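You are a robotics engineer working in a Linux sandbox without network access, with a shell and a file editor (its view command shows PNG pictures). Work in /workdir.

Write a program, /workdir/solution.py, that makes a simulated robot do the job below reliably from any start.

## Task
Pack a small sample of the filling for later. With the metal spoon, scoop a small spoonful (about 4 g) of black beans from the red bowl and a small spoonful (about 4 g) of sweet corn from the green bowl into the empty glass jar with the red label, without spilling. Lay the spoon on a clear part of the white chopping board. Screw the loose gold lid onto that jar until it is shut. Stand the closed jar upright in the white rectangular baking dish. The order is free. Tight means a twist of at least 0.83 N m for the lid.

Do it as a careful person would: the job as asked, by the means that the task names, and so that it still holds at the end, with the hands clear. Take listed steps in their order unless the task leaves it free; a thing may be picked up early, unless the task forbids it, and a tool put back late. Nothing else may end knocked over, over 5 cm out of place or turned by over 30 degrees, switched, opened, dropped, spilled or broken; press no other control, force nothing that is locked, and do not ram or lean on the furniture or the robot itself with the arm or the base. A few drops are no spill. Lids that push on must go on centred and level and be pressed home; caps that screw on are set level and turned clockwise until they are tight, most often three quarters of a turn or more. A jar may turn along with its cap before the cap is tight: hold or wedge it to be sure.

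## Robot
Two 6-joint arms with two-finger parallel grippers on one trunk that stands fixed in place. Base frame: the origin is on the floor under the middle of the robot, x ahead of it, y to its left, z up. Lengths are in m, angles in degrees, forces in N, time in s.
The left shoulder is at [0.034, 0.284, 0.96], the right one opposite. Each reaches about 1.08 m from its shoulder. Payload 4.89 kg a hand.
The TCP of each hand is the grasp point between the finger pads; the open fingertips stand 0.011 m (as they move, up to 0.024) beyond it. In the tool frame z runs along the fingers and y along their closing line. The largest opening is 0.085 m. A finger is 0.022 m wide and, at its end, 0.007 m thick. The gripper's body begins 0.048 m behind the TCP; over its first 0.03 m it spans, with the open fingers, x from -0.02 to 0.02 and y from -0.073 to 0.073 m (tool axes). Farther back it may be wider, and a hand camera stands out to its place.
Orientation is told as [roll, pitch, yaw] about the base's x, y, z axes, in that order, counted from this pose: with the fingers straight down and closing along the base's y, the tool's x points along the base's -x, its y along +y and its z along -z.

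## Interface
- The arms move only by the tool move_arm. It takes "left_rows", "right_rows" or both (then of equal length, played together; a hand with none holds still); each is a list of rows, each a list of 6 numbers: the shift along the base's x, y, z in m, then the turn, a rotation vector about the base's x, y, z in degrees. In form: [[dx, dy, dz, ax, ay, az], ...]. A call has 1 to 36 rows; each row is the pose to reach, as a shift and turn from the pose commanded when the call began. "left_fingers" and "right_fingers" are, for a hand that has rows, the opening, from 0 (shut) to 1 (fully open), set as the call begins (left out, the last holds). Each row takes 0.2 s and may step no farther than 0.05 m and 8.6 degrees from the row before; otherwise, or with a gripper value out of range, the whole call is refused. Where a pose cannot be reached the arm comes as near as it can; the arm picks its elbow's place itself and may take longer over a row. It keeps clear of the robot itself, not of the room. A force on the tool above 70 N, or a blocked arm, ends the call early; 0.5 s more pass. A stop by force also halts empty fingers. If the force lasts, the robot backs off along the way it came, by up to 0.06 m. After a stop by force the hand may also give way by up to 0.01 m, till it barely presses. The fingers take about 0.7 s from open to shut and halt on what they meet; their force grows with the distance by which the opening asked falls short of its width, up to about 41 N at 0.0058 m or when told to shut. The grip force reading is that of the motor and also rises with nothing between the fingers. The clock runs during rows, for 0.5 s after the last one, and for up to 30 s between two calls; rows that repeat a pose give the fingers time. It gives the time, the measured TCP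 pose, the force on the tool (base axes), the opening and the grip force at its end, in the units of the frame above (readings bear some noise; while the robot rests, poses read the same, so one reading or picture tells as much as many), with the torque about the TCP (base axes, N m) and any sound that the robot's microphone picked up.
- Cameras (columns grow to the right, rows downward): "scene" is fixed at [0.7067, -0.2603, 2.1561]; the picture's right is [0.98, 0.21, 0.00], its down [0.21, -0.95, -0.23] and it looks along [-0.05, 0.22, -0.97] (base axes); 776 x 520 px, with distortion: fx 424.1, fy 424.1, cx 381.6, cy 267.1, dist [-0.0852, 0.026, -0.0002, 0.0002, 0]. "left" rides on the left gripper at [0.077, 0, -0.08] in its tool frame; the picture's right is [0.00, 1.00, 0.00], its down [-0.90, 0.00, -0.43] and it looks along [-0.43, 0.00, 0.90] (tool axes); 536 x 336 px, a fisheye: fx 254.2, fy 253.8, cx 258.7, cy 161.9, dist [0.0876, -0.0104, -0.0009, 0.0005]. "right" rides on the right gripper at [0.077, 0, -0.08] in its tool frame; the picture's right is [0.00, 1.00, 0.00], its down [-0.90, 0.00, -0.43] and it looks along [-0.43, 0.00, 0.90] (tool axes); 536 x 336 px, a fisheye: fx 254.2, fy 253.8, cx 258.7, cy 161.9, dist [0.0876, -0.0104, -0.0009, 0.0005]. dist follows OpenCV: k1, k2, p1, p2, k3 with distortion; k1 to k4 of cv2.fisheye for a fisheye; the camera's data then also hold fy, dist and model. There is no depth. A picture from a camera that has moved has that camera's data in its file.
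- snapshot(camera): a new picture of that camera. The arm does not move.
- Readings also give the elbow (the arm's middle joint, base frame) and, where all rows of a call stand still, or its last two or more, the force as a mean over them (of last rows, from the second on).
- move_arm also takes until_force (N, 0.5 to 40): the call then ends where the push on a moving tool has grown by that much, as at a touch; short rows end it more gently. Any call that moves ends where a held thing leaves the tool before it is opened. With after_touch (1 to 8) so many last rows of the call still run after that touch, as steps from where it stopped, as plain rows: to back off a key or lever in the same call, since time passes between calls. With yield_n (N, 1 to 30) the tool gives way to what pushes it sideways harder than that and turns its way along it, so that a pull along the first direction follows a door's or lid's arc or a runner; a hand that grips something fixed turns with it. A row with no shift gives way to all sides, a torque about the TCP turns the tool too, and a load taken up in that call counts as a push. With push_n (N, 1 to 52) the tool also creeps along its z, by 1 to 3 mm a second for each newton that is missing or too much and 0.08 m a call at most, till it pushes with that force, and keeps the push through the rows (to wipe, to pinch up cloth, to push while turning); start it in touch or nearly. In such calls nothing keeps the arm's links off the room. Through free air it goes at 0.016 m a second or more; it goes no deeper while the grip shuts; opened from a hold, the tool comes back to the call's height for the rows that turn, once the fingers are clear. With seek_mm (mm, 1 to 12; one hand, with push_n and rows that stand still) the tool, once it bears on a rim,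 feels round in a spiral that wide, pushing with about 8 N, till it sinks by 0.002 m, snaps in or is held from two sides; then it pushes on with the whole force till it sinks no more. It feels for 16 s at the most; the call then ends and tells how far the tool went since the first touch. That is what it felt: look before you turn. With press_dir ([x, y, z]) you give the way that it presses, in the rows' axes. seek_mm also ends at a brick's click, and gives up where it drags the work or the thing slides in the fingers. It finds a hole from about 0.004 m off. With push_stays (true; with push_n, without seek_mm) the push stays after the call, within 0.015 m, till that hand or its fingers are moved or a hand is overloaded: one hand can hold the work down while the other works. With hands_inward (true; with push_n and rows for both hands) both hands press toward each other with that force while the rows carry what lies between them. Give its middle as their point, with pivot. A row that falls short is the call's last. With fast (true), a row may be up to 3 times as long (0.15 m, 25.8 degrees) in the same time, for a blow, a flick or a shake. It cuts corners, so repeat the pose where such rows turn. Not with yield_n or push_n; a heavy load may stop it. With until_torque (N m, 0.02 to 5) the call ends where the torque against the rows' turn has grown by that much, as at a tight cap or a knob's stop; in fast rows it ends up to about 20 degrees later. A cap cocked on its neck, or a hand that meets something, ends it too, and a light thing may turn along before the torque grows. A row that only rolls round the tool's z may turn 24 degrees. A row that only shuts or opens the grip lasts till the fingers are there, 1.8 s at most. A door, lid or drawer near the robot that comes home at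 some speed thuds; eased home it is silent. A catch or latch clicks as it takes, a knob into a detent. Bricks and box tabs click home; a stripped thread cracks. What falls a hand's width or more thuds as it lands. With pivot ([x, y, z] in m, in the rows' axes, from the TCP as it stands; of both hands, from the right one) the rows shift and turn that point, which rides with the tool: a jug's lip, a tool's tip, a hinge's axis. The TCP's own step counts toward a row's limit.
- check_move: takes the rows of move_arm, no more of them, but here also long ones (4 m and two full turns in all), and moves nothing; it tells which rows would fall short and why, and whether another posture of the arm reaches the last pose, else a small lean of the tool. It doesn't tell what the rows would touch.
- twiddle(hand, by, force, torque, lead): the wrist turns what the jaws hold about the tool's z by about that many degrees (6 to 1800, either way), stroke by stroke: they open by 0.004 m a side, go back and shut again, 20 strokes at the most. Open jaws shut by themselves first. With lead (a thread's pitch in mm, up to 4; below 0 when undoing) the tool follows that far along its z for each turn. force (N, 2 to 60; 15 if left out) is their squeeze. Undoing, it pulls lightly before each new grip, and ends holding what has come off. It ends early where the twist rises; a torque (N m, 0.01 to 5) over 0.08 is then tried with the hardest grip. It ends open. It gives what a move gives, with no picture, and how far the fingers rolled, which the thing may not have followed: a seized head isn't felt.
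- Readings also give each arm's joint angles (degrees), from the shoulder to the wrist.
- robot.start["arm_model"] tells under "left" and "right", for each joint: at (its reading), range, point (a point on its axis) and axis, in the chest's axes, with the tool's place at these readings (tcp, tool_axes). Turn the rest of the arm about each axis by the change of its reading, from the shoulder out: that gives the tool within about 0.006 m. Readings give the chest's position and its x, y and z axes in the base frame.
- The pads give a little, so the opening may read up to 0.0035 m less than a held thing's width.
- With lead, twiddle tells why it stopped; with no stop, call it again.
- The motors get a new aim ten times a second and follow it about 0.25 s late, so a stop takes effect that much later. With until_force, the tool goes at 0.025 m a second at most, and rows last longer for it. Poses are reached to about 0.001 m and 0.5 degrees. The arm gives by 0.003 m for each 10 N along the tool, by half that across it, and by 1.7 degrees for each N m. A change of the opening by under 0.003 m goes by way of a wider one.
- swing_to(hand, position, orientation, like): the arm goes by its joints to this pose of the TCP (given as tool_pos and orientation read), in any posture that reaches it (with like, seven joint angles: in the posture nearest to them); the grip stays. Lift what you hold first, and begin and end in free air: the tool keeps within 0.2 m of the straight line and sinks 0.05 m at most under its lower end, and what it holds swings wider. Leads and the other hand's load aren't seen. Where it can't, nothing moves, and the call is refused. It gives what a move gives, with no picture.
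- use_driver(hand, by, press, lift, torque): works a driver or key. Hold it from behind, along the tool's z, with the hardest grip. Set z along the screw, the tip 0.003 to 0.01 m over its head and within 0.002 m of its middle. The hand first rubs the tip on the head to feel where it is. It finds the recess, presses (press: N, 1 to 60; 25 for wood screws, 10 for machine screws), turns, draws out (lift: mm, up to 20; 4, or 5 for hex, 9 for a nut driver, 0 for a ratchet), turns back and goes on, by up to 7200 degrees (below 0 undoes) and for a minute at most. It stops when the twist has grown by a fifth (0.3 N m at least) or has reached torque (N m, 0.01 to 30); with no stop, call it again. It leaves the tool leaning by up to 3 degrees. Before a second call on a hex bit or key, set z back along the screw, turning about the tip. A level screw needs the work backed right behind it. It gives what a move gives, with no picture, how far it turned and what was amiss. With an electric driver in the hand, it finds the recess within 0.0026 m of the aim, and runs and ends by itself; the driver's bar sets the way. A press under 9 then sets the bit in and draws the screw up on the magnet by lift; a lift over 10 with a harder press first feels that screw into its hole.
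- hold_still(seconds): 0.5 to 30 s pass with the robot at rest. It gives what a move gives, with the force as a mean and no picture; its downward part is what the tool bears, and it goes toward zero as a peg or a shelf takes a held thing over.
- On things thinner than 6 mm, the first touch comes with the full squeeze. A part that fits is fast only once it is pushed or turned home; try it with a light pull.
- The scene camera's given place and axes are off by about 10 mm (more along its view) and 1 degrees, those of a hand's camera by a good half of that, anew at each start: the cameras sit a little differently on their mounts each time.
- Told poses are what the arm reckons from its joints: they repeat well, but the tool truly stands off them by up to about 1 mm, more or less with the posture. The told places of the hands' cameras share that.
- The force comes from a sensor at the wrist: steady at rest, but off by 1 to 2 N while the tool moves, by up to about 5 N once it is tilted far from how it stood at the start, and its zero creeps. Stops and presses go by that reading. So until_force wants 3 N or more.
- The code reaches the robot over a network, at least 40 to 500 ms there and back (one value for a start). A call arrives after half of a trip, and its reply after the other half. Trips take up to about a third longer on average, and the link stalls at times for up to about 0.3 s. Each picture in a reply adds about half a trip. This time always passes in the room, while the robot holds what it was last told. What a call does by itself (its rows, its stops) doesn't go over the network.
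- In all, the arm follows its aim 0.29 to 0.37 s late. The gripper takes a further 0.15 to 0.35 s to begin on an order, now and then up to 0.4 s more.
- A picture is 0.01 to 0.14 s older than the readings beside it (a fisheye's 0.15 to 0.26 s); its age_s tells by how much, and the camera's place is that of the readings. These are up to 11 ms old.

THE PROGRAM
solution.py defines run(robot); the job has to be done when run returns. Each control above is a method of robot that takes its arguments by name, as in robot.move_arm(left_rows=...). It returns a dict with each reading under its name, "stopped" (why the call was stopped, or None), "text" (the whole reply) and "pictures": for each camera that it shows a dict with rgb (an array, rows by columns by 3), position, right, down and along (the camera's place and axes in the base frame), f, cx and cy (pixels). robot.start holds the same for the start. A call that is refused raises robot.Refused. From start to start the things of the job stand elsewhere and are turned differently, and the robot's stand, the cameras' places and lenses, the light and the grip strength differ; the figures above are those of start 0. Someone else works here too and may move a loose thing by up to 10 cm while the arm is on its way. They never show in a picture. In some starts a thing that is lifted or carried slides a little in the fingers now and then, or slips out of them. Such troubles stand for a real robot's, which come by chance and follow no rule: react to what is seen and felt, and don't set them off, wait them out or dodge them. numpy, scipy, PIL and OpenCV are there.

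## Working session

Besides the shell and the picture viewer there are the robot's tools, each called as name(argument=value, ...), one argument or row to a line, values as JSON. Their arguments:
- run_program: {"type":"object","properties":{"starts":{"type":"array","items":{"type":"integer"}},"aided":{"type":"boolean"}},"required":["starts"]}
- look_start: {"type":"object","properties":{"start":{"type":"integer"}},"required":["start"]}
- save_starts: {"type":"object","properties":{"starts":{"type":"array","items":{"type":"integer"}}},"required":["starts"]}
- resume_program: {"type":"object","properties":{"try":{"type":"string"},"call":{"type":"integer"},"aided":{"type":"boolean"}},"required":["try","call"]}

Start 0 reads:
t: 0.0
left_tool_pos: [0.4234, 0.2133, 1.2525]
left_orientation: [-0.1, 0.0, 0.1]
left_force: [0.0, 0.0, 0.0]
left_ft_torque: [0.0, 0.0, 0.0]
left_finger_gap: 0.0853
left_finger_force: 0.1
left_joint angles: [10.9, -10.6, 0.0, 83.3, 72.7, 89.9, 11.0]
left_elbow: [-0.018, 0.428, 1.378]
right_tool_pos: [0.3494, -0.1672, 1.3012]
right_orientation: [0.1, 0.1, 0.1]
right_force: [0.0, 0.0, 0.0]
right_ft_torque: [0.0, 0.0, 0.0]
right_finger_gap: 0.0853
right_finger_force: 0.0
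right_joint angles: [20.6, -12.7, 0.0, 77.2, 64.4, 89.9, 20.5]
right_elbow: [-0.0299, -0.4459, 1.3752]
chest position: [0.0, 0.0001, 0.96]
chest axes: [[1.0, 0.0, 0.0], [0.0, 1.0, 0.0], [0.0, 0.0, 1.0]]
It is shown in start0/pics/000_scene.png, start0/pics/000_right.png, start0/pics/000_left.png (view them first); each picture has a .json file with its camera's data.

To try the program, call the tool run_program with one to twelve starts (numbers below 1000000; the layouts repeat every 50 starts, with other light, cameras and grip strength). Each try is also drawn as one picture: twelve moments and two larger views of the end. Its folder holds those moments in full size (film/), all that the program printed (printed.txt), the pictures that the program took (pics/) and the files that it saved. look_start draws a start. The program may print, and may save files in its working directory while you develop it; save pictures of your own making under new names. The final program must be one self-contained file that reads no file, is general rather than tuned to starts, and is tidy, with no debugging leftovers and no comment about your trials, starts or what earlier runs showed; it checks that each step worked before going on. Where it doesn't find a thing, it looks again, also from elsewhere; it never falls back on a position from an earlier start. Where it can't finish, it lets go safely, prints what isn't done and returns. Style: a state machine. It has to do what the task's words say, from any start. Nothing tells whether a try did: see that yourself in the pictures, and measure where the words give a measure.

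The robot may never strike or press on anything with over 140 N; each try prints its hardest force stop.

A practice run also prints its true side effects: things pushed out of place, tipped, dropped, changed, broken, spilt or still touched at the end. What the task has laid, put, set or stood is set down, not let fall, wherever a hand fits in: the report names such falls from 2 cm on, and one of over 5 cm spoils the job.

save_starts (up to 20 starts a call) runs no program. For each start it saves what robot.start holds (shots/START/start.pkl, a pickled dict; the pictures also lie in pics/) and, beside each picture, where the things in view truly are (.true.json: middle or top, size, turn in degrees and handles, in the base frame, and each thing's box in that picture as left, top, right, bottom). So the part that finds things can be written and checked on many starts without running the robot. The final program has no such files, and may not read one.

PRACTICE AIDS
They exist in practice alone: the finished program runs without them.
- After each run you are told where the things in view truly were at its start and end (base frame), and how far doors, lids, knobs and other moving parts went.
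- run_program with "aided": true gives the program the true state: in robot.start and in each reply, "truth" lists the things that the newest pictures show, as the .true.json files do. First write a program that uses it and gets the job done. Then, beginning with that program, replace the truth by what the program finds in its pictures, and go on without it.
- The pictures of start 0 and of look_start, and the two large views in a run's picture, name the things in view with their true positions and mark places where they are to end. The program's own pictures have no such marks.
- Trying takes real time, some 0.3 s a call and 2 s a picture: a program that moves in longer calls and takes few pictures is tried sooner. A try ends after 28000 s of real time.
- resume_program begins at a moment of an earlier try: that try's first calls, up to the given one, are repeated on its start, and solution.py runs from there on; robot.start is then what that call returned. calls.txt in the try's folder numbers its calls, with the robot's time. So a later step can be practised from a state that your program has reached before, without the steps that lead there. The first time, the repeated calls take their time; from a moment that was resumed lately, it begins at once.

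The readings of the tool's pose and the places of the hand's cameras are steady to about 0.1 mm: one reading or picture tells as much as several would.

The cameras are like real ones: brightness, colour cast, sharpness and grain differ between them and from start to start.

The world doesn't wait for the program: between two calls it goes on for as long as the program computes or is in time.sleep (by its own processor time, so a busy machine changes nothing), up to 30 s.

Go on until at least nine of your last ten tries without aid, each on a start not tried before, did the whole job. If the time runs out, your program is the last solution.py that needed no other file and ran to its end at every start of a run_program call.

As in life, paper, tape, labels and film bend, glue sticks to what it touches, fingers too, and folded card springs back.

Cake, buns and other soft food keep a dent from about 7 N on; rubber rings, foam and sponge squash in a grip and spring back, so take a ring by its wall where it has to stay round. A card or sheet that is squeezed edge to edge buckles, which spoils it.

```bash
cd /workdir; ls -laR . | head -50; cat start0/pics/*.json; nproc; free -g; python3 -c "import cv2, numpy, scipy; print(cv2.__version__, numpy.__version__, scipy.__version__)"; python3 --version; pip list 2>/dev/null
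```

```text
.:
total 16
drwxr-xr-x  4 agent agent 4096 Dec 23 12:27 .
drwxr-xr-x 22 root  root  4096 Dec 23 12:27 ..
drwxr-xr-x  2 agent agent 4096 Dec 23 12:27 pics
drwxr-xr-x  3 agent agent 4096 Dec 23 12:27 start0

./pics:
total 8
drwxr-xr-x 2 agent agent 4096 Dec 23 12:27 .
drwxr-xr-x 4 agent agent 4096 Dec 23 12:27 ..

./start0:
total 12
drwxr-xr-x 3 agent agent 4096 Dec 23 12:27 .
drwxr-xr-x 4 agent agent 4096 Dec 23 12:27 ..
drwxr-xr-x 2 agent agent 4096 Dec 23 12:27 pics

./start0/pics:
total 1184
drwxr-xr-x 2 agent agent   4096 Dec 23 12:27 .
drwxr-xr-x 3 agent agent   4096 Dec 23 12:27 ..
-rw-r--r-- 1 agent agent    274 Jan  1  1970 000_left.json
-rw-r--r-- 1 agent agent 301581 Jan  1  1970 000_left.png
-rw-r--r-- 1 agent agent    273 Jan  1  1970 000_right.json
-rw-r--r-- 1 agent agent 271201 Jan  1  1970 000_right.png
-rw-r--r-- 1 agent agent    275 Jan  1  1970 000_scene.json
-rw-r--r-- 1 agent agent 611504 Jan  1  1970 000_scene.png
{"position": [0.3477, 0.2127, 1.3326], "right": [-0.0016, 1.0, -0.0018], "down": [0.9031, 0.0022, 0.4296], "along": [0.4296, -0.0009, -0.9031], "f": 254.2, "cx": 258.7, "cy": 161.9, "fy": 253.8, "dist": [0.0876, -0.0104, -0.0009, 0.0005], "model": "fisheye", "age_s": 0.204}{"position": [0.2735, -0.1679, 1.3809], "right": [-0.0015, 1.0, 0.0016], "down": [0.9038, 0.0006, 0.4279], "along": [0.4279, 0.0021, -0.9038], "f": 254.2, "cx": 258.7, "cy": 161.9, "fy": 253.8, "dist": [0.0876, -0.0104, -0.0009, 0.0005], "model": "fisheye", "age_s": 0.205}{"position": [0.7067, -0.2603, 2.1561], "right": [0.9774, 0.2116, 0.0], "down": [0.206, -0.9515, -0.2283], "along": [-0.0483, 0.2232, -0.9736], "f": 424.1, "cx": 381.6, "cy": 267.1, "fy": 424.1, "dist": [-0.0852, 0.026, -0.0002, 0.0002, 0], "model": "radial", "age_s": 0.036}2
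               total        used        free      shared  buff/cache   available
Mem:               3           0           3           0           0           3
Swap:              0           0           0
4.12.0 2.3.5 1.16.1
Python 3.13.15
```

View /workdir/start0/pics/000_scene.png

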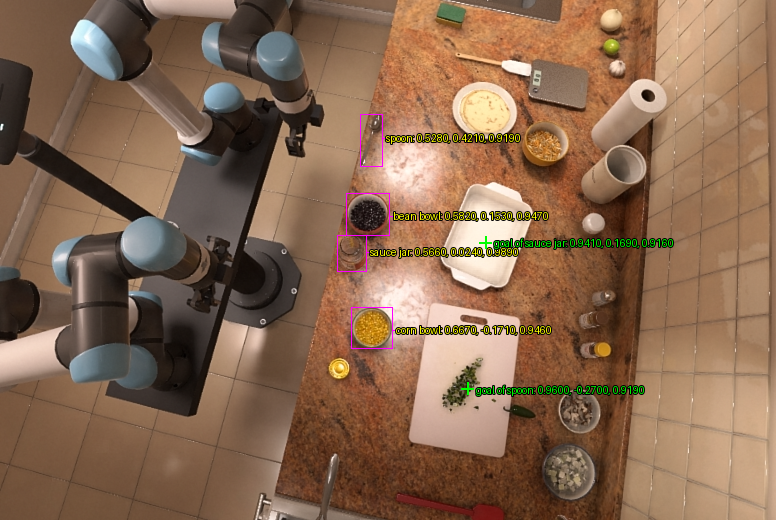

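View /workdir/start0/pics/000_right.png

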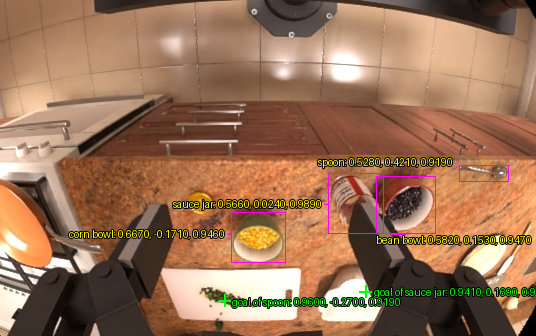

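View /workdir/start0/pics/000_left.png

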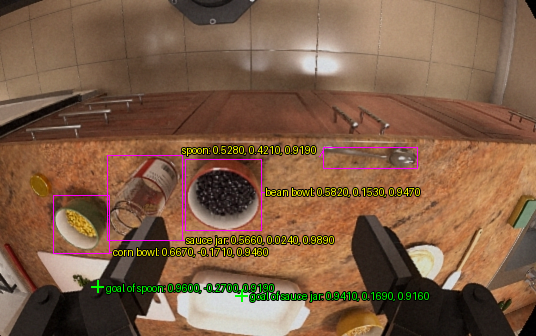

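save_starts(
  starts=[0,1,2,3,4,5,6,7,8,9,10,11,12,13,14,15,16,17,18,19],
)

```text
shots/0: start.pkl, pics/000_scene.true.json, pics/000_right.true.json, pics/000_left.true.json
shots/1: start.pkl, pics/000_scene.true.json, pics/000_right.true.json, pics/000_left.true.json
shots/2: start.pkl, pics/000_scene.true.json, pics/000_right.true.json, pics/000_left.true.json
shots/3: start.pkl, pics/000_scene.true.json, pics/000_right.true.json, pics/000_left.true.json
shots/4: start.pkl, pics/000_scene.true.json, pics/000_right.true.json, pics/000_left.true.json
shots/5: start.pkl, pics/000_scene.true.json, pics/000_right.true.json, pics/000_left.true.json
shots/6: start.pkl, pics/000_scene.true.json, pics/000_right.true.json, pics/000_left.true.json
shots/7: start.pkl, pics/000_scene.true.json, pics/000_right.true.json, pics/000_left.true.json
shots/8: start.pkl, pics/000_scene.true.json, pics/000_right.true.json, pics/000_left.true.json
shots/9: start.pkl, pics/000_scene.true.json, pics/000_right.true.json, pics/000_left.true.json
shots/10: start.pkl, pics/000_scene.true.json, pics/000_right.true.json, pics/000_left.true.json
shots/11: start.pkl, pics/000_scene.true.json, pics/000_right.true.json, pics/000_left.true.json
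shots/12: start.pkl, pics/000_scene.true.json, pics/000_right.true.json, pics/000_left.true.json
shots/13: start.pkl, pics/000_scene.true.json, pics/000_right.true.json, pics/000_left.true.json
shots/14: start.pkl, pics/000_scene.true.json, pics/000_right.true.json, pics/000_left.true.json
shots/15: start.pkl, pics/000_scene.true.json, pics/000_right.true.json, pics/000_left.true.json
shots/16: start.pkl, pics/000_scene.true.json, pics/000_right.true.json, pics/000_left.true.json
shots/17: start.pkl, pics/000_scene.true.json, pics/000_right.true.json, pics/000_left.true.json
shots/18: start.pkl, pics/000_scene.true.json, pics/000_right.true.json, pics/000_left.true.json
shots/19: start.pkl, pics/000_scene.true.json, pics/000_right.true.json, pics/000_left.true.json
```

```bash
cd /workdir; ls -la shots/0 shots/0/pics; cat shots/0/pics/000_scene.true.json; echo; cat shots/0/pics/000_left.true.json; echo; python3 -c "
import pickle
s=pickle.load(open('shots/0/start.pkl','rb'))
for k,v in s.items():
    if k=='pictures':
        for c,p in v.items(): print(c,{a:(b.shape if a=='rgb' else b) for a,b in p.items()})
    else: print(k,repr(v))
"
```

```text
shots/0:
total 2256
drwxr-xr-x  3 agent agent    4096 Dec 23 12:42 .
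drwxr-xr-x 22 agent agent    4096 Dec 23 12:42 ..
drwxr-xr-x  2 agent agent    4096 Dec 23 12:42 pics
-rw-r--r--  1 agent agent 2296068 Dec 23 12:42 start.pkl

shots/0/pics:
total 1204
drwxr-xr-x 2 agent agent   4096 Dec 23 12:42 .
drwxr-xr-x 3 agent agent   4096 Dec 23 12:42 ..
-rw-r--r-- 1 agent agent    274 Jan  1  1970 000_left.json
-rw-r--r-- 1 agent agent 304559 Jan  1  1970 000_left.png
-rw-r--r-- 1 agent agent    915 Jan  1  1970 000_left.true.json
-rw-r--r-- 1 agent agent    273 Jan  1  1970 000_right.json
-rw-r--r-- 1 agent agent 270193 Jan  1  1970 000_right.png
-rw-r--r-- 1 agent agent    916 Jan  1  1970 000_right.true.json
-rw-r--r-- 1 agent agent    275 Jan  1  1970 000_scene.json
-rw-r--r-- 1 agent agent 621063 Jan  1  1970 000_scene.png
-rw-r--r-- 1 agent agent    916 Jan  1  1970 000_scene.true.json
{"time_s": 0.0, "things": [{"name": "spoon", "centre": [0.528, 0.421, 0.919], "size": [0.189, 0.039, 0.018], "yaw": 85.0, "tilt": 0, "foot_top_z": [0.91, 0.928], "handles": [[0.526, 0.395, 0.918]], "box": [360, 114, 382, 166]}, {"name": "bean bowl", "centre": [0.582, 0.153, 0.947], "size": [0.124, 0.124, 0.074], "yaw": -169.0, "tilt": 0, "foot_top_z": [0.91, 0.984], "box": [346, 193, 389, 235]}, {"name": "sauce jar", "centre": [0.566, 0.024, 0.989], "size": [0.076, 0.076, 0.158], "yaw": 94.0, "tilt": 0, "foot_top_z": [0.91, 1.068], "box": [337, 235, 366, 271]}, {"name": "corn bowl", "centre": [0.667, -0.171, 0.946], "size": [0.112, 0.112, 0.072], "yaw": 27.0, "tilt": 0, "foot_top_z": [0.91, 0.982], "box": [351, 307, 392, 348]}, {"name": "chopping board", "top": [0.96, -0.27, 0.919], "size": [0.33, 0.25], "yaw": -88.0}, {"name": "dish", "top": [0.941, 0.169, 0.916], "size": [0.236, 0.166], "yaw": 78.0}]}
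{"time_s": 0.0, "things": [{"name": "spoon", "centre": [0.528, 0.421, 0.919], "size": [0.189, 0.039, 0.018], "yaw": 85.0, "tilt": 0, "foot_top_z": [0.91, 0.928], "handles": [[0.526, 0.395, 0.918]], "box": [323, 147, 417, 168]}, {"name": "bean bowl", "centre": [0.582, 0.153, 0.947], "size": [0.124, 0.124, 0.074], "yaw": -169.0, "tilt": 0, "foot_top_z": [0.91, 0.984], "box": [185, 159, 261, 230]}, {"name": "sauce jar", "centre": [0.566, 0.024, 0.989], "size": [0.076, 0.076, 0.158], "yaw": 94.0, "tilt": 0, "foot_top_z": [0.91, 1.068], "box": [107, 155, 182, 240]}, {"name": "corn bowl", "centre": [0.667, -0.171, 0.946], "size": [0.112, 0.112, 0.072], "yaw": 27.0, "tilt": 0, "foot_top_z": [0.91, 0.982], "box": [53, 195, 109, 253]}, {"name": "chopping board", "top": [0.96, -0.27, 0.919], "size": [0.33, 0.25], "yaw": -88.0}, {"name": "dish", "top": [0.941, 0.169, 0.916], "size": [0.236, 0.166], "yaw": 78.0}]}
stopped None
text 't: 0.0\nleft_tool_pos: [0.4234, 0.2133, 1.2525]\nleft_orientation: [-0.1, 0.0, 0.1]\nleft_force: [0.0, 0.0, 0.0]\nleft_ft_torque: [0.0, 0.0, 0.0]\nleft_finger_gap: 0.0853\nleft_finger_force: 0.1\nleft_joint angles: [10.9, -10.6, 0.0, 83.3, 72.7, 89.9, 11.0]\nleft_elbow: [-0.018, 0.428, 1.378]\nright_tool_pos: [0.3494, -0.1672, 1.3012]\nright_orientation: [0.1, 0.1, 0.1]\nright_force: [0.0, 0.0, 0.0]\nright_ft_torque: [0.0, 0.0, 0.0]\nright_finger_gap: 0.0853\nright_finger_force: 0.0\nright_joint angles: [20.6, -12.7, 0.0, 77.2, 64.4, 89.9, 20.5]\nright_elbow: [-0.0299, -0.4459, 1.3752]\nchest position: [0.0, 0.0001, 0.96]\nchest axes: [[1.0, 0.0, 0.0], [0.0, 1.0, 0.0], [0.0, 0.0, 1.0]]'
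t 0.0
left_tool_pos [0.4234, 0.2133, 1.2525]
left_orientation [-0.1, 0.0, 0.1]
left_force [0.0, 0.0, 0.0]
left_ft_torque [0.0, 0.0, 0.0]
left_finger_gap 0.0853
left_finger_force 0.1
left_joint angles [10.9, -10.6, 0.0, 83.3, 72.7, 89.9, 11.0]
left_elbow [-0.018, 0.428, 1.378]
right_tool_pos [0.3494, -0.1672, 1.3012]
right_orientation [0.1, 0.1, 0.1]
right_force [0.0, 0.0, 0.0]
right_ft_torque [0.0, 0.0, 0.0]
right_finger_gap 0.0853
right_finger_force 0.0
right_joint angles [20.6, -12.7, 0.0, 77.2, 64.4, 89.9, 20.5]
right_elbow [-0.0299, -0.4459, 1.3752]
chest position [0.0, 0.0001, 0.96]
chest axes [[1.0, 0.0, 0.0], [0.0, 1.0, 0.0], [0.0, 0.0, 1.0]]
scene {'position': array([ 0.7067, -0.2603,  2.1561]), 'right': array([0.9774, 0.2116, 0.    ]), 'down': array([ 0.206 , -0.9515, -0.2283]), 'along': array([-0.0483,  0.2232, -0.9736]), 'f': 424.1, 'cx': 381.6, 'cy': 267.1, 'fy': 424.1, 'dist': array([-0.0852,  0.026 , -0.0002,  0.0002,  0.    ]), 'model': 'radial', 'age_s': 0.036, 'rgb': (520, 776, 3)}
right {'position': array([ 0.2735, -0.1679,  1.3809]), 'right': array([-0.0015,  1.    ,  0.0016]), 'down': array([9.038e-01, 6.000e-04, 4.279e-01]), 'along': array([ 0.4279,  0.0021, -0.9038]), 'f': 254.2, 'cx': 258.7, 'cy': 161.9, 'fy': 253.8, 'dist': array([ 0.0876, -0.0104, -0.0009,  0.0005]), 'model': 'fisheye', 'age_s': 0.205, 'rgb': (336, 536, 3)}
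left {'position': array([0.3477, 0.2127, 1.3326]), 'right': array([-0.0016,  1.    , -0.0018]), 'down': array([0.9031, 0.0022, 0.4296]), 'along': array([ 4.296e-01, -9.000e-04, -9.031e-01]), 'f': 254.2, 'cx': 258.7, 'cy': 161.9, 'fy': 253.8, 'dist': array([ 0.0876, -0.0104, -0.0009,  0.0005]), 'model': 'fisheye', 'age_s': 0.204, 'rgb': (336, 536, 3)}
arm_model {'left': {'at': [10.87, -10.62, 0.0, 83.3, 72.66, 89.89, 10.98], 'range': [[-170.0, 170.0], [-95.0, 112.0], [0.0, 0.0], [2.0, 164.0], [-66.0, 273.0], [-170.0, 170.0], [-175.0, 175.0]], 'point': [[0.06, 0.42, 0.0], [0.034, 0.2845, 0.0], [0.034, 0.2845, 0.0], [-0.0183, 0.4279, 0.4177], [0.3492, 0.3573, 0.5345], [0.3253, 0.2326, 0.5345], [0.4234, 0.2136, 0.4344]], 'axis': [[0.0, 0.0, -1.0], [0.1886, 0.9821, 0.0], [0.0, 0.0, 0.0], [0.1886, 0.9821, 0.0], [-0.1886, -0.9821, 0.0], [0.9821, -0.1886, -0.0001], [0.0005, 0.0018, 1.0]], 'slides': [False, False, False, False, False, False, False], 'tcp': [0.4234, 0.2133, 0.2924], 'tool_axes': [[-1.0, -0.0019, 0.0005], [-0.0019, 1.0, -0.0018], [-0.0005, -0.0018, -1.0]]}, 'right': {'at': [20.63, -12.7, 0.0, 77.19, 64.41, 89.87, 20.54], 'range': [[-170.0, 170.0], [-95.0, 112.0], [0.0, 0.0], [2.0, 164.0], [-66.0, 273.0], [-170.0, 170.0], [-175.0, 175.0]], 'point': [[0.06, -0.42, 0.0], [0.0114, -0.2909, 0.0], [0.0114, -0.2909, 0.0], [-0.0299, -0.4464, 0.4146], [0.3012, -0.3217, 0.5834], [0.2565, -0.2028, 0.5834], [0.3498, -0.1674, 0.4833]], 'axis': [[0.0, 0.0, 1.0], [-0.3524, 0.9359, 0.0], [0.0, 0.0, 0.0], [-0.3524, 0.9359, 0.0], [0.3524, -0.9359, 0.0], [-0.9359, -0.3524, 0.0014], [-0.0021, 0.0017, -1.0]], 'slides': [False, False, False, False, False, False, False], 'tcp': [0.3495, -0.1672, 0.3412], 'tool_axes': [[-1.0, -0.0017, 0.0021], [-0.0017, 1.0, 0.0017], [-0.0021, 0.0017, -1.0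]]}}
```

```bash
cd /workdir; python3 -c "
import json,pickle
for i in range(20):
    t=json.load(open(f'shots/{i}/pics/000_scene.true.json'))
    s=pickle.load(open(f'shots/{i}/start.pkl','rb'))
    print(i, s['left_tool_pos'], s['right_tool_pos'], s['chest position'], s['pictures']['scene']['position'], s['pictures']['scene']['f'], s['pictures']['scene']['rgb'].shape, s['pictures']['left']['f'])
    for th in t['things']:
        print('    ',th['name'],th.get('centre',th.get('top')),th['size'],th['yaw'],th.get('foot_top_z'),th.get('handles',''))
"
python3 -c "
from PIL import Image
for k in range(5):
    W=Image.new('RGB',(776*2,520*2))
    for j in range(4):
        im=Image.open(f'/workdir/shots/{k*4+j}/pics/000_scene.png')
        W.paste(im,((j%2)*776,(j//2)*520))
    W.save(f'/tmp/m{k}.png')
"
```

```text
0 [0.4234, 0.2133, 1.2525] [0.3494, -0.1672, 1.3012] [0.0, 0.0001, 0.96] [ 0.7067 -0.2603  2.1561] 424.1 (520, 776, 3) 254.2
     spoon [0.528, 0.421, 0.919] [0.189, 0.039, 0.018] 85.0 [0.91, 0.928] [[0.526, 0.395, 0.918]]
     bean bowl [0.582, 0.153, 0.947] [0.124, 0.124, 0.074] -169.0 [0.91, 0.984] 
     sauce jar [0.566, 0.024, 0.989] [0.076, 0.076, 0.158] 94.0 [0.91, 1.068] 
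     corn bowl [0.667, -0.171, 0.946] [0.112, 0.112, 0.072] 27.0 [0.91, 0.982] 
     chopping board [0.96, -0.27, 0.919] [0.33, 0.25] -88.0 None 
     dish [0.941, 0.169, 0.916] [0.236, 0.166] 78.0 None 
1 [0.3715, 0.112, 1.2754] [0.5065, -0.2399, 1.2259] [-0.0001, 0.0, 0.96] [-0.2655  0.9845  1.4256] 649.4 (520, 776, 3) 254.2
     spoon [0.633, 0.449, 0.919] [0.189, 0.039, 0.018] -125.0 [0.91, 0.928] [[0.648, 0.47, 0.918]]
     bean bowl [0.672, 0.132, 0.947] [0.124, 0.124, 0.074] 162.0 [0.91, 0.984] 
     sauce jar [0.664, -0.024, 0.989] [0.076, 0.076, 0.158] -84.0 [0.91, 1.068] 
     corn bowl [0.708, -0.234, 0.946] [0.112, 0.112, 0.072] -180.0 [0.91, 0.982] 
     chopping board [0.96, -0.27, 0.919] [0.33, 0.25] -88.0 None 
     dish [0.97, 0.233, 0.916] [0.236, 0.166] -141.0 None 
     lid [0.6, -0.3, 0.917] [0.061, 0.06, 0.014] -90.0 [0.91, 0.924] 
2 [0.4047, 0.2468, 1.2644] [0.3755, -0.0982, 1.2998] [-0.0001, -0.0, 0.9602] [0.6625 0.2347 2.1885] 546.8 (520, 776, 3) 254.2
     spoon [0.518, 0.526, 0.919] [0.189, 0.039, 0.018] -25.0 [0.908, 0.929] [[0.494, 0.537, 0.918]]
     bean bowl [0.499, 0.377, 0.947] [0.124, 0.124, 0.074] -96.0 [0.91, 0.984] 
     sauce jar [0.636, 0.082, 0.989] [0.076, 0.076, 0.158] 81.0 [0.91, 1.068] 
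     corn bowl [0.658, -0.103, 0.946] [0.112, 0.112, 0.072] -93.0 [0.91, 0.982] 
     chopping board [0.91, -0.22, 0.919] [0.33, 0.25] -88.0 None 
     dish [0.904, 0.23, 0.916] [0.236, 0.166] 169.0 None 
     lid [0.55, -0.25, 0.917] [0.061, 0.06, 0.014] -90.0 [0.91, 0.924] 
3 [0.3509, 0.1669, 1.3035] [0.3576, -0.1512, 1.2714] [-0.0001, 0.0, 0.96] [ 0.7652 -0.0491  2.1298] 413.9 (520, 776, 3) 254.2
     spoon [0.573, 0.405, 0.919] [0.189, 0.039, 0.018] 3.0 [0.91, 0.928] [[0.547, 0.404, 0.918]]
     bean bowl [0.551, 0.199, 0.947] [0.124, 0.124, 0.074] 18.0 [0.91, 0.984] 
     sauce jar [0.576, 0.054, 0.989] [0.076, 0.076, 0.158] 47.0 [0.91, 1.068] 
     corn bowl [0.674, -0.201, 0.946] [0.112, 0.112, 0.072] 29.0 [0.91, 0.982] 
     chopping board [0.91, -0.27, 0.919] [0.33, 0.25] -88.0 None 
     dish [0.944, 0.211, 0.916] [0.236, 0.166] -158.0 None 
     lid [0.55, -0.3, 0.917] [0.061, 0.06, 0.014] -90.0 [0.91, 0.924] 
4 [0.4241, 0.2133, 1.2462] [0.3718, -0.1113, 1.2409] [-0.0002, -0.0001, 0.96] [-0.1733  0.8641  1.3424] 649.4 (520, 776, 3) 254.2
     spoon [0.576, 0.582, 0.919] [0.189, 0.039, 0.018] 123.0 [0.91, 0.928] [[0.591, 0.56, 0.918]]
     bean bowl [0.463, 0.24, 0.947] [0.124, 0.124, 0.074] -66.0 [0.91, 0.984] 
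     sauce jar [0.576, 0.081, 0.989] [0.076, 0.076, 0.158] -84.0 [0.91, 1.068] 
     corn bowl [0.629, -0.149, 0.946] [0.112, 0.112, 0.072] -20.0 [0.91, 0.982] 
     chopping board [0.86, -0.22, 0.919] [0.33, 0.25] -88.0 None 
     dish [0.886, 0.254, 0.916] [0.236, 0.166] -52.0 None 
     lid [0.5, -0.25, 0.917] [0.061, 0.06, 0.014] -90.0 [0.91, 0.924] 
5 [0.4414, 0.1736, 1.217] [0.3576, -0.1505, 1.3051] [-0.0002, -0.0001, 0.9601] [ 0.5826 -0.7144  1.8829] 580.2 (520, 776, 3) 254.2
     spoon [0.637, 0.455, 0.919] [0.189, 0.039, 0.018] 77.0 [0.91, 0.928] [[0.631, 0.429, 0.918]]
     bean bowl [0.512, 0.343, 0.947] [0.124, 0.124, 0.074] 96.0 [0.91, 0.984] 
     sauce jar [0.702, 0.042, 0.989] [0.076, 0.076, 0.158] -40.0 [0.91, 1.068] 
     corn bowl [0.557, -0.143, 0.946] [0.112, 0.112, 0.072] -174.0 [0.91, 0.982] 
     chopping board [0.91, -0.27, 0.919] [0.33, 0.25] -88.0 None 
     dish [0.931, 0.178, 0.916] [0.236, 0.166] -80.0 None 
6 [0.431, 0.1974, 1.2675] [0.4479, -0.1564, 1.237] [-0.0001, -0.0, 0.9599] [ 0.6064 -0.0942  2.1632] 523.7 (520, 776, 3) 254.2
     spoon [0.49, 0.508, 0.919] [0.189, 0.039, 0.018] -98.0 [0.91, 0.928] [[0.494, 0.534, 0.918]]
     bean bowl [0.63, 0.125, 0.947] [0.124, 0.124, 0.074] 178.0 [0.91, 0.984] 
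     sauce jar [0.478, 0.172, 0.989] [0.076, 0.076, 0.158] 178.0 [0.91, 1.068] 
     corn bowl [0.625, -0.083, 0.946] [0.112, 0.112, 0.072] 65.0 [0.91, 0.982] 
     chopping board [0.91, -0.22, 0.919] [0.33, 0.25] -88.0 None 
     dish [0.924, 0.213, 0.916] [0.236, 0.166] -152.0 None 
     lid [0.55, -0.25, 0.917] [0.061, 0.06, 0.014] -90.0 [0.91, 0.924] 
7 [0.4575, 0.1254, 1.2258] [0.4645, -0.3137, 1.2733] [0.0001, 0.0, 0.96] [0.9862 0.8087 1.6668] 557.8 (520, 776, 3) 254.2
     spoon [0.618, 0.378, 0.919] [0.189, 0.039, 0.018] 171.0 [0.91, 0.928] [[0.644, 0.374, 0.918]]
     bean bowl [0.668, 0.109, 0.947] [0.124, 0.124, 0.074] -87.0 [0.91, 0.984] 
     sauce jar [0.537, -0.19, 0.989] [0.076, 0.076, 0.158] -150.0 [0.91, 1.068] 
     corn bowl [0.715, -0.345, 0.946] [0.112, 0.112, 0.072] 91.0 [0.91, 0.982] 
     chopping board [0.96, -0.27, 0.919] [0.33, 0.25] -88.0 None 
     dish [0.968, 0.171, 0.916] [0.236, 0.166] -116.0 None 
     lid [0.6, -0.3, 0.917] [0.061, 0.06, 0.014] -90.0 [0.91, 0.924] 
8 [0.4918, 0.2692, 1.239] [0.4422, -0.1713, 1.2548] [0.0001, 0.0002, 0.96] [0.5336 0.1961 2.1375] 489.4 (520, 776, 3) 254.2
     spoon [0.612, 0.396, 0.919] [0.189, 0.039, 0.018] 83.0 [0.91, 0.928] [[0.609, 0.37, 0.918]]
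     bean bowl [0.476, 0.431, 0.947] [0.124, 0.124, 0.074] 141.0 [0.91, 0.984] 
     sauce jar [0.438, -0.142, 0.989] [0.076, 0.076, 0.158] 100.0 [0.91, 1.068] 
     corn bowl [0.596, -0.052, 0.946] [0.112, 0.112, 0.072] -107.0 [0.91, 0.982] 
     chopping board [0.86, -0.22, 0.919] [0.33, 0.25] -88.0 None 
     dish [0.86, 0.218, 0.916] [0.236, 0.166] 163.0 None 
     lid [0.5, -0.25, 0.917] [0.061, 0.06, 0.014] -90.0 [0.91, 0.924] 
9 [0.4252, 0.2111, 1.2638] [0.4569, -0.1276, 1.2042] [0.0002, 0.0001, 0.9601] [0.5565 0.3955 2.0812] 501.7 (520, 776, 3) 254.2
     spoon [0.626, 0.415, 0.919] [0.189, 0.039, 0.018] -90.0 [0.91, 0.928] [[0.626, 0.441, 0.918]]
     bean bowl [0.66, 0.162, 0.947] [0.124, 0.124, 0.074] -5.0 [0.91, 0.984] 
     sauce jar [0.507, 0.096, 0.989] [0.076, 0.076, 0.158] 3.0 [0.91, 1.068] 
     corn bowl [0.62, -0.062, 0.946] [0.112, 0.112, 0.072] -1.0 [0.91, 0.982] 
     chopping board [0.91, -0.22, 0.919] [0.33, 0.25] -88.0 None 
     dish [0.926, 0.265, 0.916] [0.236, 0.166] -65.0 None 
     lid [0.55, -0.25, 0.917] [0.061, 0.06, 0.014] -90.0 [0.91, 0.924] 
10 [0.4792, 0.2906, 1.204] [0.4525, -0.1418, 1.2071] [0.0001, 0.0001, 0.96] [ 0.7416 -0.096   2.152 ] 389.7 (520, 776, 3) 254.2
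     spoon [0.657, 0.524, 0.919] [0.189, 0.039, 0.018] -5.0 [0.91, 0.928] [[0.631, 0.526, 0.918]]
     bean bowl [0.595, 0.359, 0.947] [0.124, 0.124, 0.074] 6.0 [0.91, 0.984] 
     sauce jar [0.646, 0.152, 0.989] [0.076, 0.076, 0.158] 171.0 [0.91, 1.068] 
     corn bowl [0.697, -0.122, 0.946] [0.112, 0.112, 0.072] 11.0 [0.91, 0.982] 
     chopping board [0.96, -0.27, 0.919] [0.33, 0.25] -88.0 None 
     dish [0.949, 0.213, 0.916] [0.236, 0.166] 66.0 None 
     lid [0.6, -0.3, 0.917] [0.061, 0.06, 0.014] -90.0 [0.91, 0.924] 
11 [0.3599, 0.1455, 1.2908] [0.5169, -0.2174, 1.2039] [-0.0001, 0.0001, 0.96] [0.6967 0.2654 2.1816] 566.0 (520, 776, 3) 254.2
     spoon [0.549, 0.475, 0.919] [0.189, 0.039, 0.018] 108.0 [0.91, 0.928] [[0.557, 0.45, 0.918]]
     bean bowl [0.659, 0.207, 0.947] [0.124, 0.124, 0.074] -144.0 [0.91, 0.984] 
     sauce jar [0.683, 0.027, 0.989] [0.076, 0.076, 0.158] 106.0 [0.91, 1.068] 
     corn bowl [0.639, -0.13, 0.946] [0.112, 0.112, 0.072] -103.0 [0.91, 0.982] 
     chopping board [0.96, -0.27, 0.919] [0.33, 0.25] -88.0 None 
     dish [0.998, 0.133, 0.916] [0.236, 0.166] 3.0 None 
     lid [0.6, -0.3, 0.917] [0.061, 0.06, 0.014] -90.0 [0.91, 0.924] 
12 [0.411, 0.237, 1.2794] [0.4569, -0.1253, 1.2165] [-0.0, -0.0, 0.96] [0.1772 0.8923 1.648 ] 531.9 (520, 776, 3) 254.2
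     spoon [0.554, 0.508, 0.919] [0.189, 0.039, 0.018] -72.0 [0.91, 0.928] [[0.546, 0.533, 0.918]]
     bean bowl [0.629, 0.311, 0.947] [0.124, 0.124, 0.074] -85.0 [0.91, 0.984] 
     sauce jar [0.554, 0.035, 0.989] [0.076, 0.076, 0.158] -101.0 [0.91, 1.068] 
     corn bowl [0.648, -0.135, 0.946] [0.112, 0.112, 0.072] 56.0 [0.91, 0.982] 
     chopping board [0.91, -0.27, 0.919] [0.33, 0.25] -88.0 None 
     dish [0.825, 0.285, 0.916] [0.236, 0.166] -90.0 None 
     lid [0.55, -0.3, 0.917] [0.061, 0.06, 0.014] -90.0 [0.91, 0.924] 
13 [0.3718, 0.1099, 1.2882] [0.3657, -0.131, 1.2999] [0.0, -0.0, 0.9601] [0.643  0.1287 2.1968] 389.5 (520, 776, 3) 254.2
     spoon [0.638, 0.454, 0.919] [0.189, 0.039, 0.018] 85.0 [0.91, 0.928] [[0.636, 0.428, 0.918]]
     bean bowl [0.683, 0.143, 0.947] [0.124, 0.124, 0.074] -111.0 [0.91, 0.984] 
     sauce jar [0.614, -0.008, 0.989] [0.076, 0.076, 0.158] 179.0 [0.91, 1.068] 
     corn bowl [0.678, -0.24, 0.946] [0.112, 0.112, 0.072] -2.0 [0.91, 0.982] 
     chopping board [0.96, -0.32, 0.919] [0.33, 0.25] -88.0 None 
     dish [0.89, 0.174, 0.916] [0.236, 0.166] -87.0 None 
14 [0.4392, 0.1787, 1.2519] [0.5444, -0.3206, 1.2072] [-0.0, 0.0001, 0.9601] [0.4988 0.775  1.7082] 506.9 (520, 776, 3) 254.2
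     spoon [0.609, 0.36, 0.919] [0.189, 0.039, 0.018] 155.0 [0.91, 0.928] [[0.633, 0.349, 0.918]]
     bean bowl [0.688, 0.215, 0.947] [0.124, 0.124, 0.074] -8.0 [0.91, 0.984] 
     sauce jar [0.651, -0.151, 0.989] [0.076, 0.076, 0.158] -123.0 [0.91, 1.068] 
     corn bowl [0.731, -0.292, 0.946] [0.112, 0.112, 0.072] -170.0 [0.91, 0.982] 
     chopping board [0.96, -0.27, 0.919] [0.33, 0.25] -88.0 None 
     dish [0.978, 0.208, 0.916] [0.236, 0.166] -10.0 None 
     lid [0.6, -0.3, 0.917] [0.061, 0.06, 0.014] -90.0 [0.91, 0.924] 
15 [0.3585, 0.1468, 1.2958] [0.446, -0.1605, 1.2489] [-0.0001, -0.0002, 0.9599] [0.7423 0.1489 2.2069] 558.6 (520, 776, 3) 254.2
     spoon [0.541, 0.529, 0.919] [0.189, 0.039, 0.018] 106.0 [0.91, 0.928] [[0.549, 0.504, 0.918]]
     bean bowl [0.596, 0.196, 0.947] [0.124, 0.124, 0.074] 0.0 [0.91, 0.984] 
     sauce jar [0.516, 0.043, 0.989] [0.076, 0.076, 0.158] 69.0 [0.91, 1.068] 
     corn bowl [0.599, -0.112, 0.946] [0.112, 0.112, 0.072] 82.0 [0.91, 0.982] 
     chopping board [0.91, -0.27, 0.919] [0.33, 0.25] -88.0 None 
     dish [0.95, 0.144, 0.916] [0.236, 0.166] -152.0 None 
     lid [0.55, -0.3, 0.917] [0.061, 0.06, 0.014] -90.0 [0.91, 0.924] 
16 [0.3667, 0.1268, 1.261] [0.4879, -0.2763, 1.2436] [0.0001, 0.0001, 0.9598] [ 0.5409 -0.0132  2.13  ] 486.3 (520, 776, 3) 254.2
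     spoon [0.707, 0.315, 0.919] [0.189, 0.039, 0.018] -89.0 [0.91, 0.928] [[0.706, 0.341, 0.918]]
     bean bowl [0.575, 0.284, 0.947] [0.124, 0.124, 0.074] -38.0 [0.91, 0.984] 
     sauce jar [0.749, -0.057, 0.989] [0.076, 0.076, 0.158] 140.0 [0.91, 1.068] 
     corn bowl [0.559, -0.177, 0.946] [0.112, 0.112, 0.072] -122.0 [0.91, 0.982] 
     chopping board [0.96, -0.32, 0.919] [0.33, 0.25] -88.0 None 
     dish [0.939, 0.179, 0.916] [0.236, 0.166] -93.0 None 
     lid [0.6, -0.35, 0.917] [0.061, 0.06, 0.014] -90.0 [0.91, 0.924] 
17 [0.4461, 0.1603, 1.2477] [0.3483, -0.1711, 1.3059] [-0.0, 0.0002, 0.9599] [ 0.7868 -0.0164  2.1561] 488.8 (520, 776, 3) 254.2
     spoon [0.555, 0.416, 0.919] [0.189, 0.039, 0.018] -65.0 [0.91, 0.928] [[0.544, 0.44, 0.918]]
     bean bowl [0.533, 0.121, 0.947] [0.124, 0.124, 0.074] -75.0 [0.91, 0.984] 
     sauce jar [0.613, -0.234, 0.989] [0.076, 0.076, 0.158] 4.0 [0.91, 1.068] 
     corn bowl [0.582, -0.114, 0.946] [0.112, 0.112, 0.072] 96.0 [0.91, 0.982] 
     chopping board [0.86, -0.27, 0.919] [0.33, 0.25] -88.0 None 
     dish [0.821, 0.186, 0.916] [0.236, 0.166] -19.0 None 
     lid [0.5, -0.3, 0.917] [0.061, 0.06, 0.014] -90.0 [0.91, 0.924] 
18 [0.3451, 0.1764, 1.289] [0.4546, -0.134, 1.205] [0.0001, 0.0, 0.9601] [ 0.6583 -0.2993  2.1217] 454.6 (520, 776, 3) 254.2
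     spoon [0.562, 0.578, 0.919] [0.189, 0.039, 0.018] -108.0 [0.91, 0.928] [[0.57, 0.603, 0.918]]
     bean bowl [0.537, 0.319, 0.947] [0.124, 0.124, 0.074] 44.0 [0.91, 0.984] 
     sauce jar [0.664, 0.045, 0.989] [0.076, 0.076, 0.158] -4.0 [0.91, 1.068] 
     corn bowl [0.568, -0.092, 0.946] [0.112, 0.112, 0.072] 119.0 [0.91, 0.982] 
     chopping board [0.91, -0.22, 0.919] [0.33, 0.25] -88.0 None 
     dish [0.875, 0.242, 0.916] [0.236, 0.166] -176.0 None 
     lid [0.55, -0.25, 0.917] [0.061, 0.06, 0.014] -90.0 [0.91, 0.924] 
19 [0.3696, 0.1176, 1.2657] [0.4503, -0.1495, 1.2244] [-0.0001, 0.0, 0.9599] [ 0.727  -0.0961  2.1283] 368.7 (520, 776, 3) 254.2
     spoon [0.699, 0.349, 0.919] [0.189, 0.039, 0.018] 108.0 [0.91, 0.928] [[0.707, 0.324, 0.918]]
     bean bowl [0.582, 0.128, 0.947] [0.124, 0.124, 0.074] 84.0 [0.91, 0.984] 
     sauce jar [0.73, 0.046, 0.989] [0.076, 0.076, 0.158] 70.0 [0.91, 1.068] 
     corn bowl [0.728, -0.184, 0.946] [0.112, 0.112, 0.072] -161.0 [0.91, 0.982] 
     chopping board [0.96, -0.27, 0.919] [0.33, 0.25] -88.0 None 
     dish [0.947, 0.182, 0.916] [0.236, 0.166] 78.0 None 
     lid [0.6, -0.3, 0.917] [0.061, 0.06, 0.014] -90.0 [0.91, 0.924] 
```

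View /tmp/m0.png

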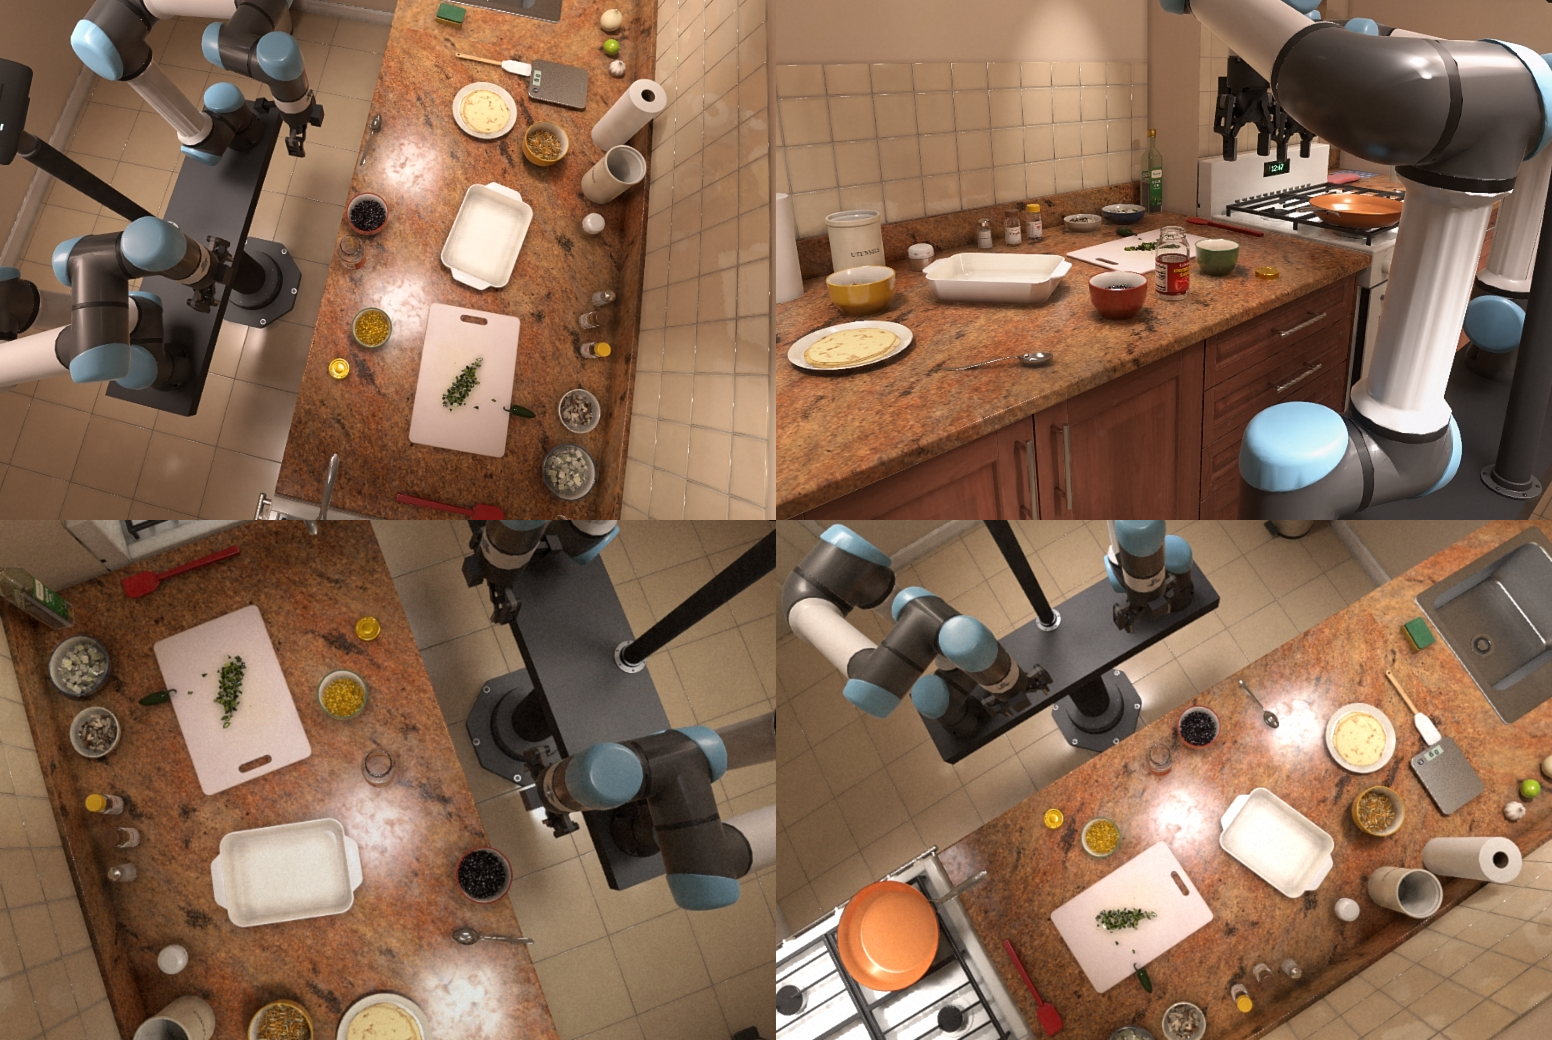

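View /tmp/m1.png

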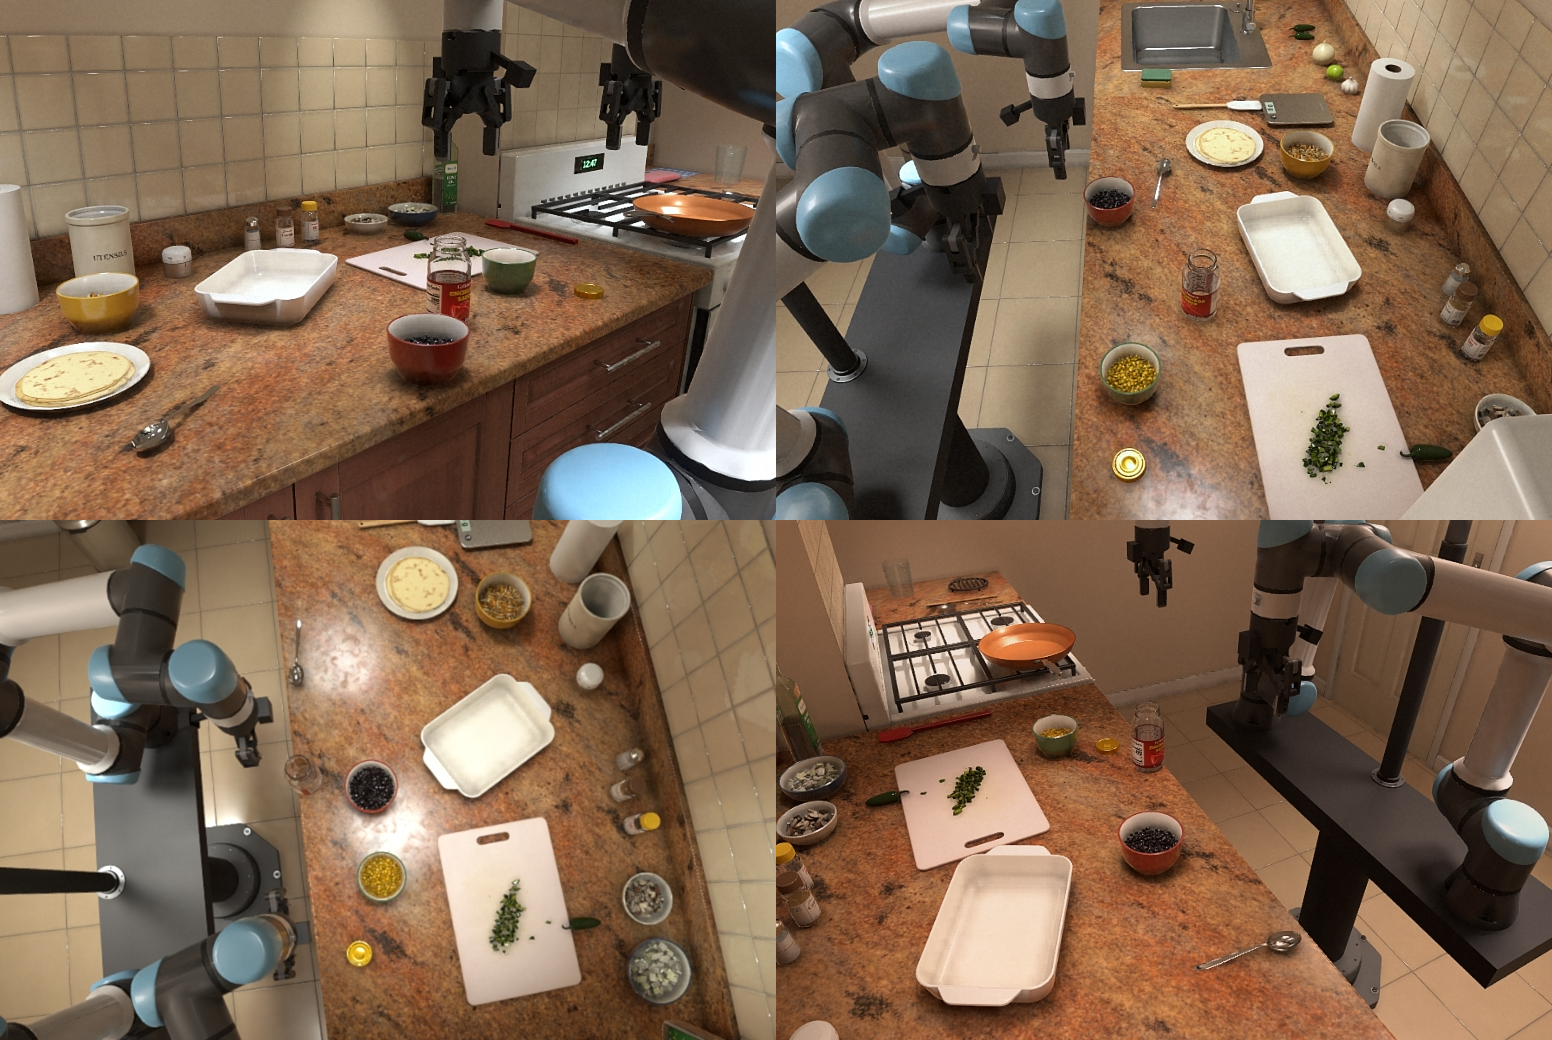

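```bash
mkdir -p /workdir/dev; cd /workdir; cat > solution.py <<'EOF'
import numpy as np, time, pickle
from scipy.spatial.transform import Rotation as Rot, Slerp
R0=np.diag([-1.,1,-1])
def rpy2R(o): return Rot.from_euler('xyz',o,degrees=True).as_matrix()@R0
class Hand:
    def __init__(s,robot,name):
        s.robot=robot; s.name=name
        s.p=np.array(robot.start[name+'_tool_pos']); s.R=rpy2R(robot.start[name+'_orientation'])
    def go(s,p,R,**kw):
        p=np.array(p,float)
        rv=Rot.from_matrix(R@s.R.T).as_rotvec(degrees=True); d=p-s.p
        n=int(max(1,np.ceil(np.linalg.norm(d)/0.04),np.ceil(np.linalg.norm(rv)/8)))
        rows=[[float(x) for x in np.r_[d,rv]*(i+1)/n] for i in range(n)]
        rows+= [rows[-1]]
        t=time.time()
        r=s.robot.move_arm(**{s.name+'_rows':rows},**kw)
        print('real',time.time()-t, list(r['pictures']) if 'pictures' in r else None)
        print('target',p); print(r['text'])
        s.p=p; s.R=R
        return r
def run(robot):
    print(robot.start.get('truth'))
    print([a for a in dir(robot) if not a.startswith('__')])
    T={t['name']:t for t in robot.start['truth']} if isinstance(robot.start['truth'],list) else {t['name']:t for t in robot.start['truth']['things']}
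    L=Hand(robot,'left'); R=Hand(robot,'right')
    def snap(c):
        t=time.time(); r=robot.snapshot(camera=c); print('snap real',time.time()-t, r.keys()); print(r.get('truth')); return r
    Rd=rpy2R([0,0,0])
    c=T['spoon']['centre']
    L.go([c[0],c[1],1.10],Rd); snap('left')
    L.go([c[0],c[1],1.0],Rd); snap('left')
    L.go([c[0],c[1],1.2],Rd)
    c=T['bean bowl']['centre']
    L.go([c[0],c[1],1.2],Rd); snap('left')
    L.go([c[0]+0.02,c[1],1.10],Rd); snap('left')
    L.go([c[0]+0.02,c[1],1.2],Rd)
    c=T['sauce jar']['centre']
    R.go([0.55,-0.3,1.2],Rd); snap('right')
    L.go([c[0]+0.02,c[1],1.2],Rd); snap('left')
    L.go([c[0]+0.02,c[1],1.11],Rd); snap('left')
    L.go([c[0]+0.02,c[1],1.25],Rd)
    L.go([0.5,0.3,1.25],Rd)
    c=T['lid']['centre']
    R.go([c[0],c[1],1.1],Rd); snap('right')
    R.go([c[0],c[1],0.98],Rd); snap('right')
    R.go([c[0],c[1],1.2],Rd)
    c=T['corn bowl']['centre']
    R.go([c[0]+0.02,c[1],1.2],Rd)
    R.go([c[0]+0.02,c[1],1.05],Rd); snap('right')
    R.go([c[0]+0.02,c[1],1.3],Rd); snap('right')
    print(robot.hold_still(seconds=2)['text'])
    print(robot.check_move(left_rows=[[0.9,0,0,0,0,0]]))
EOF
```

```text
(no output)
```

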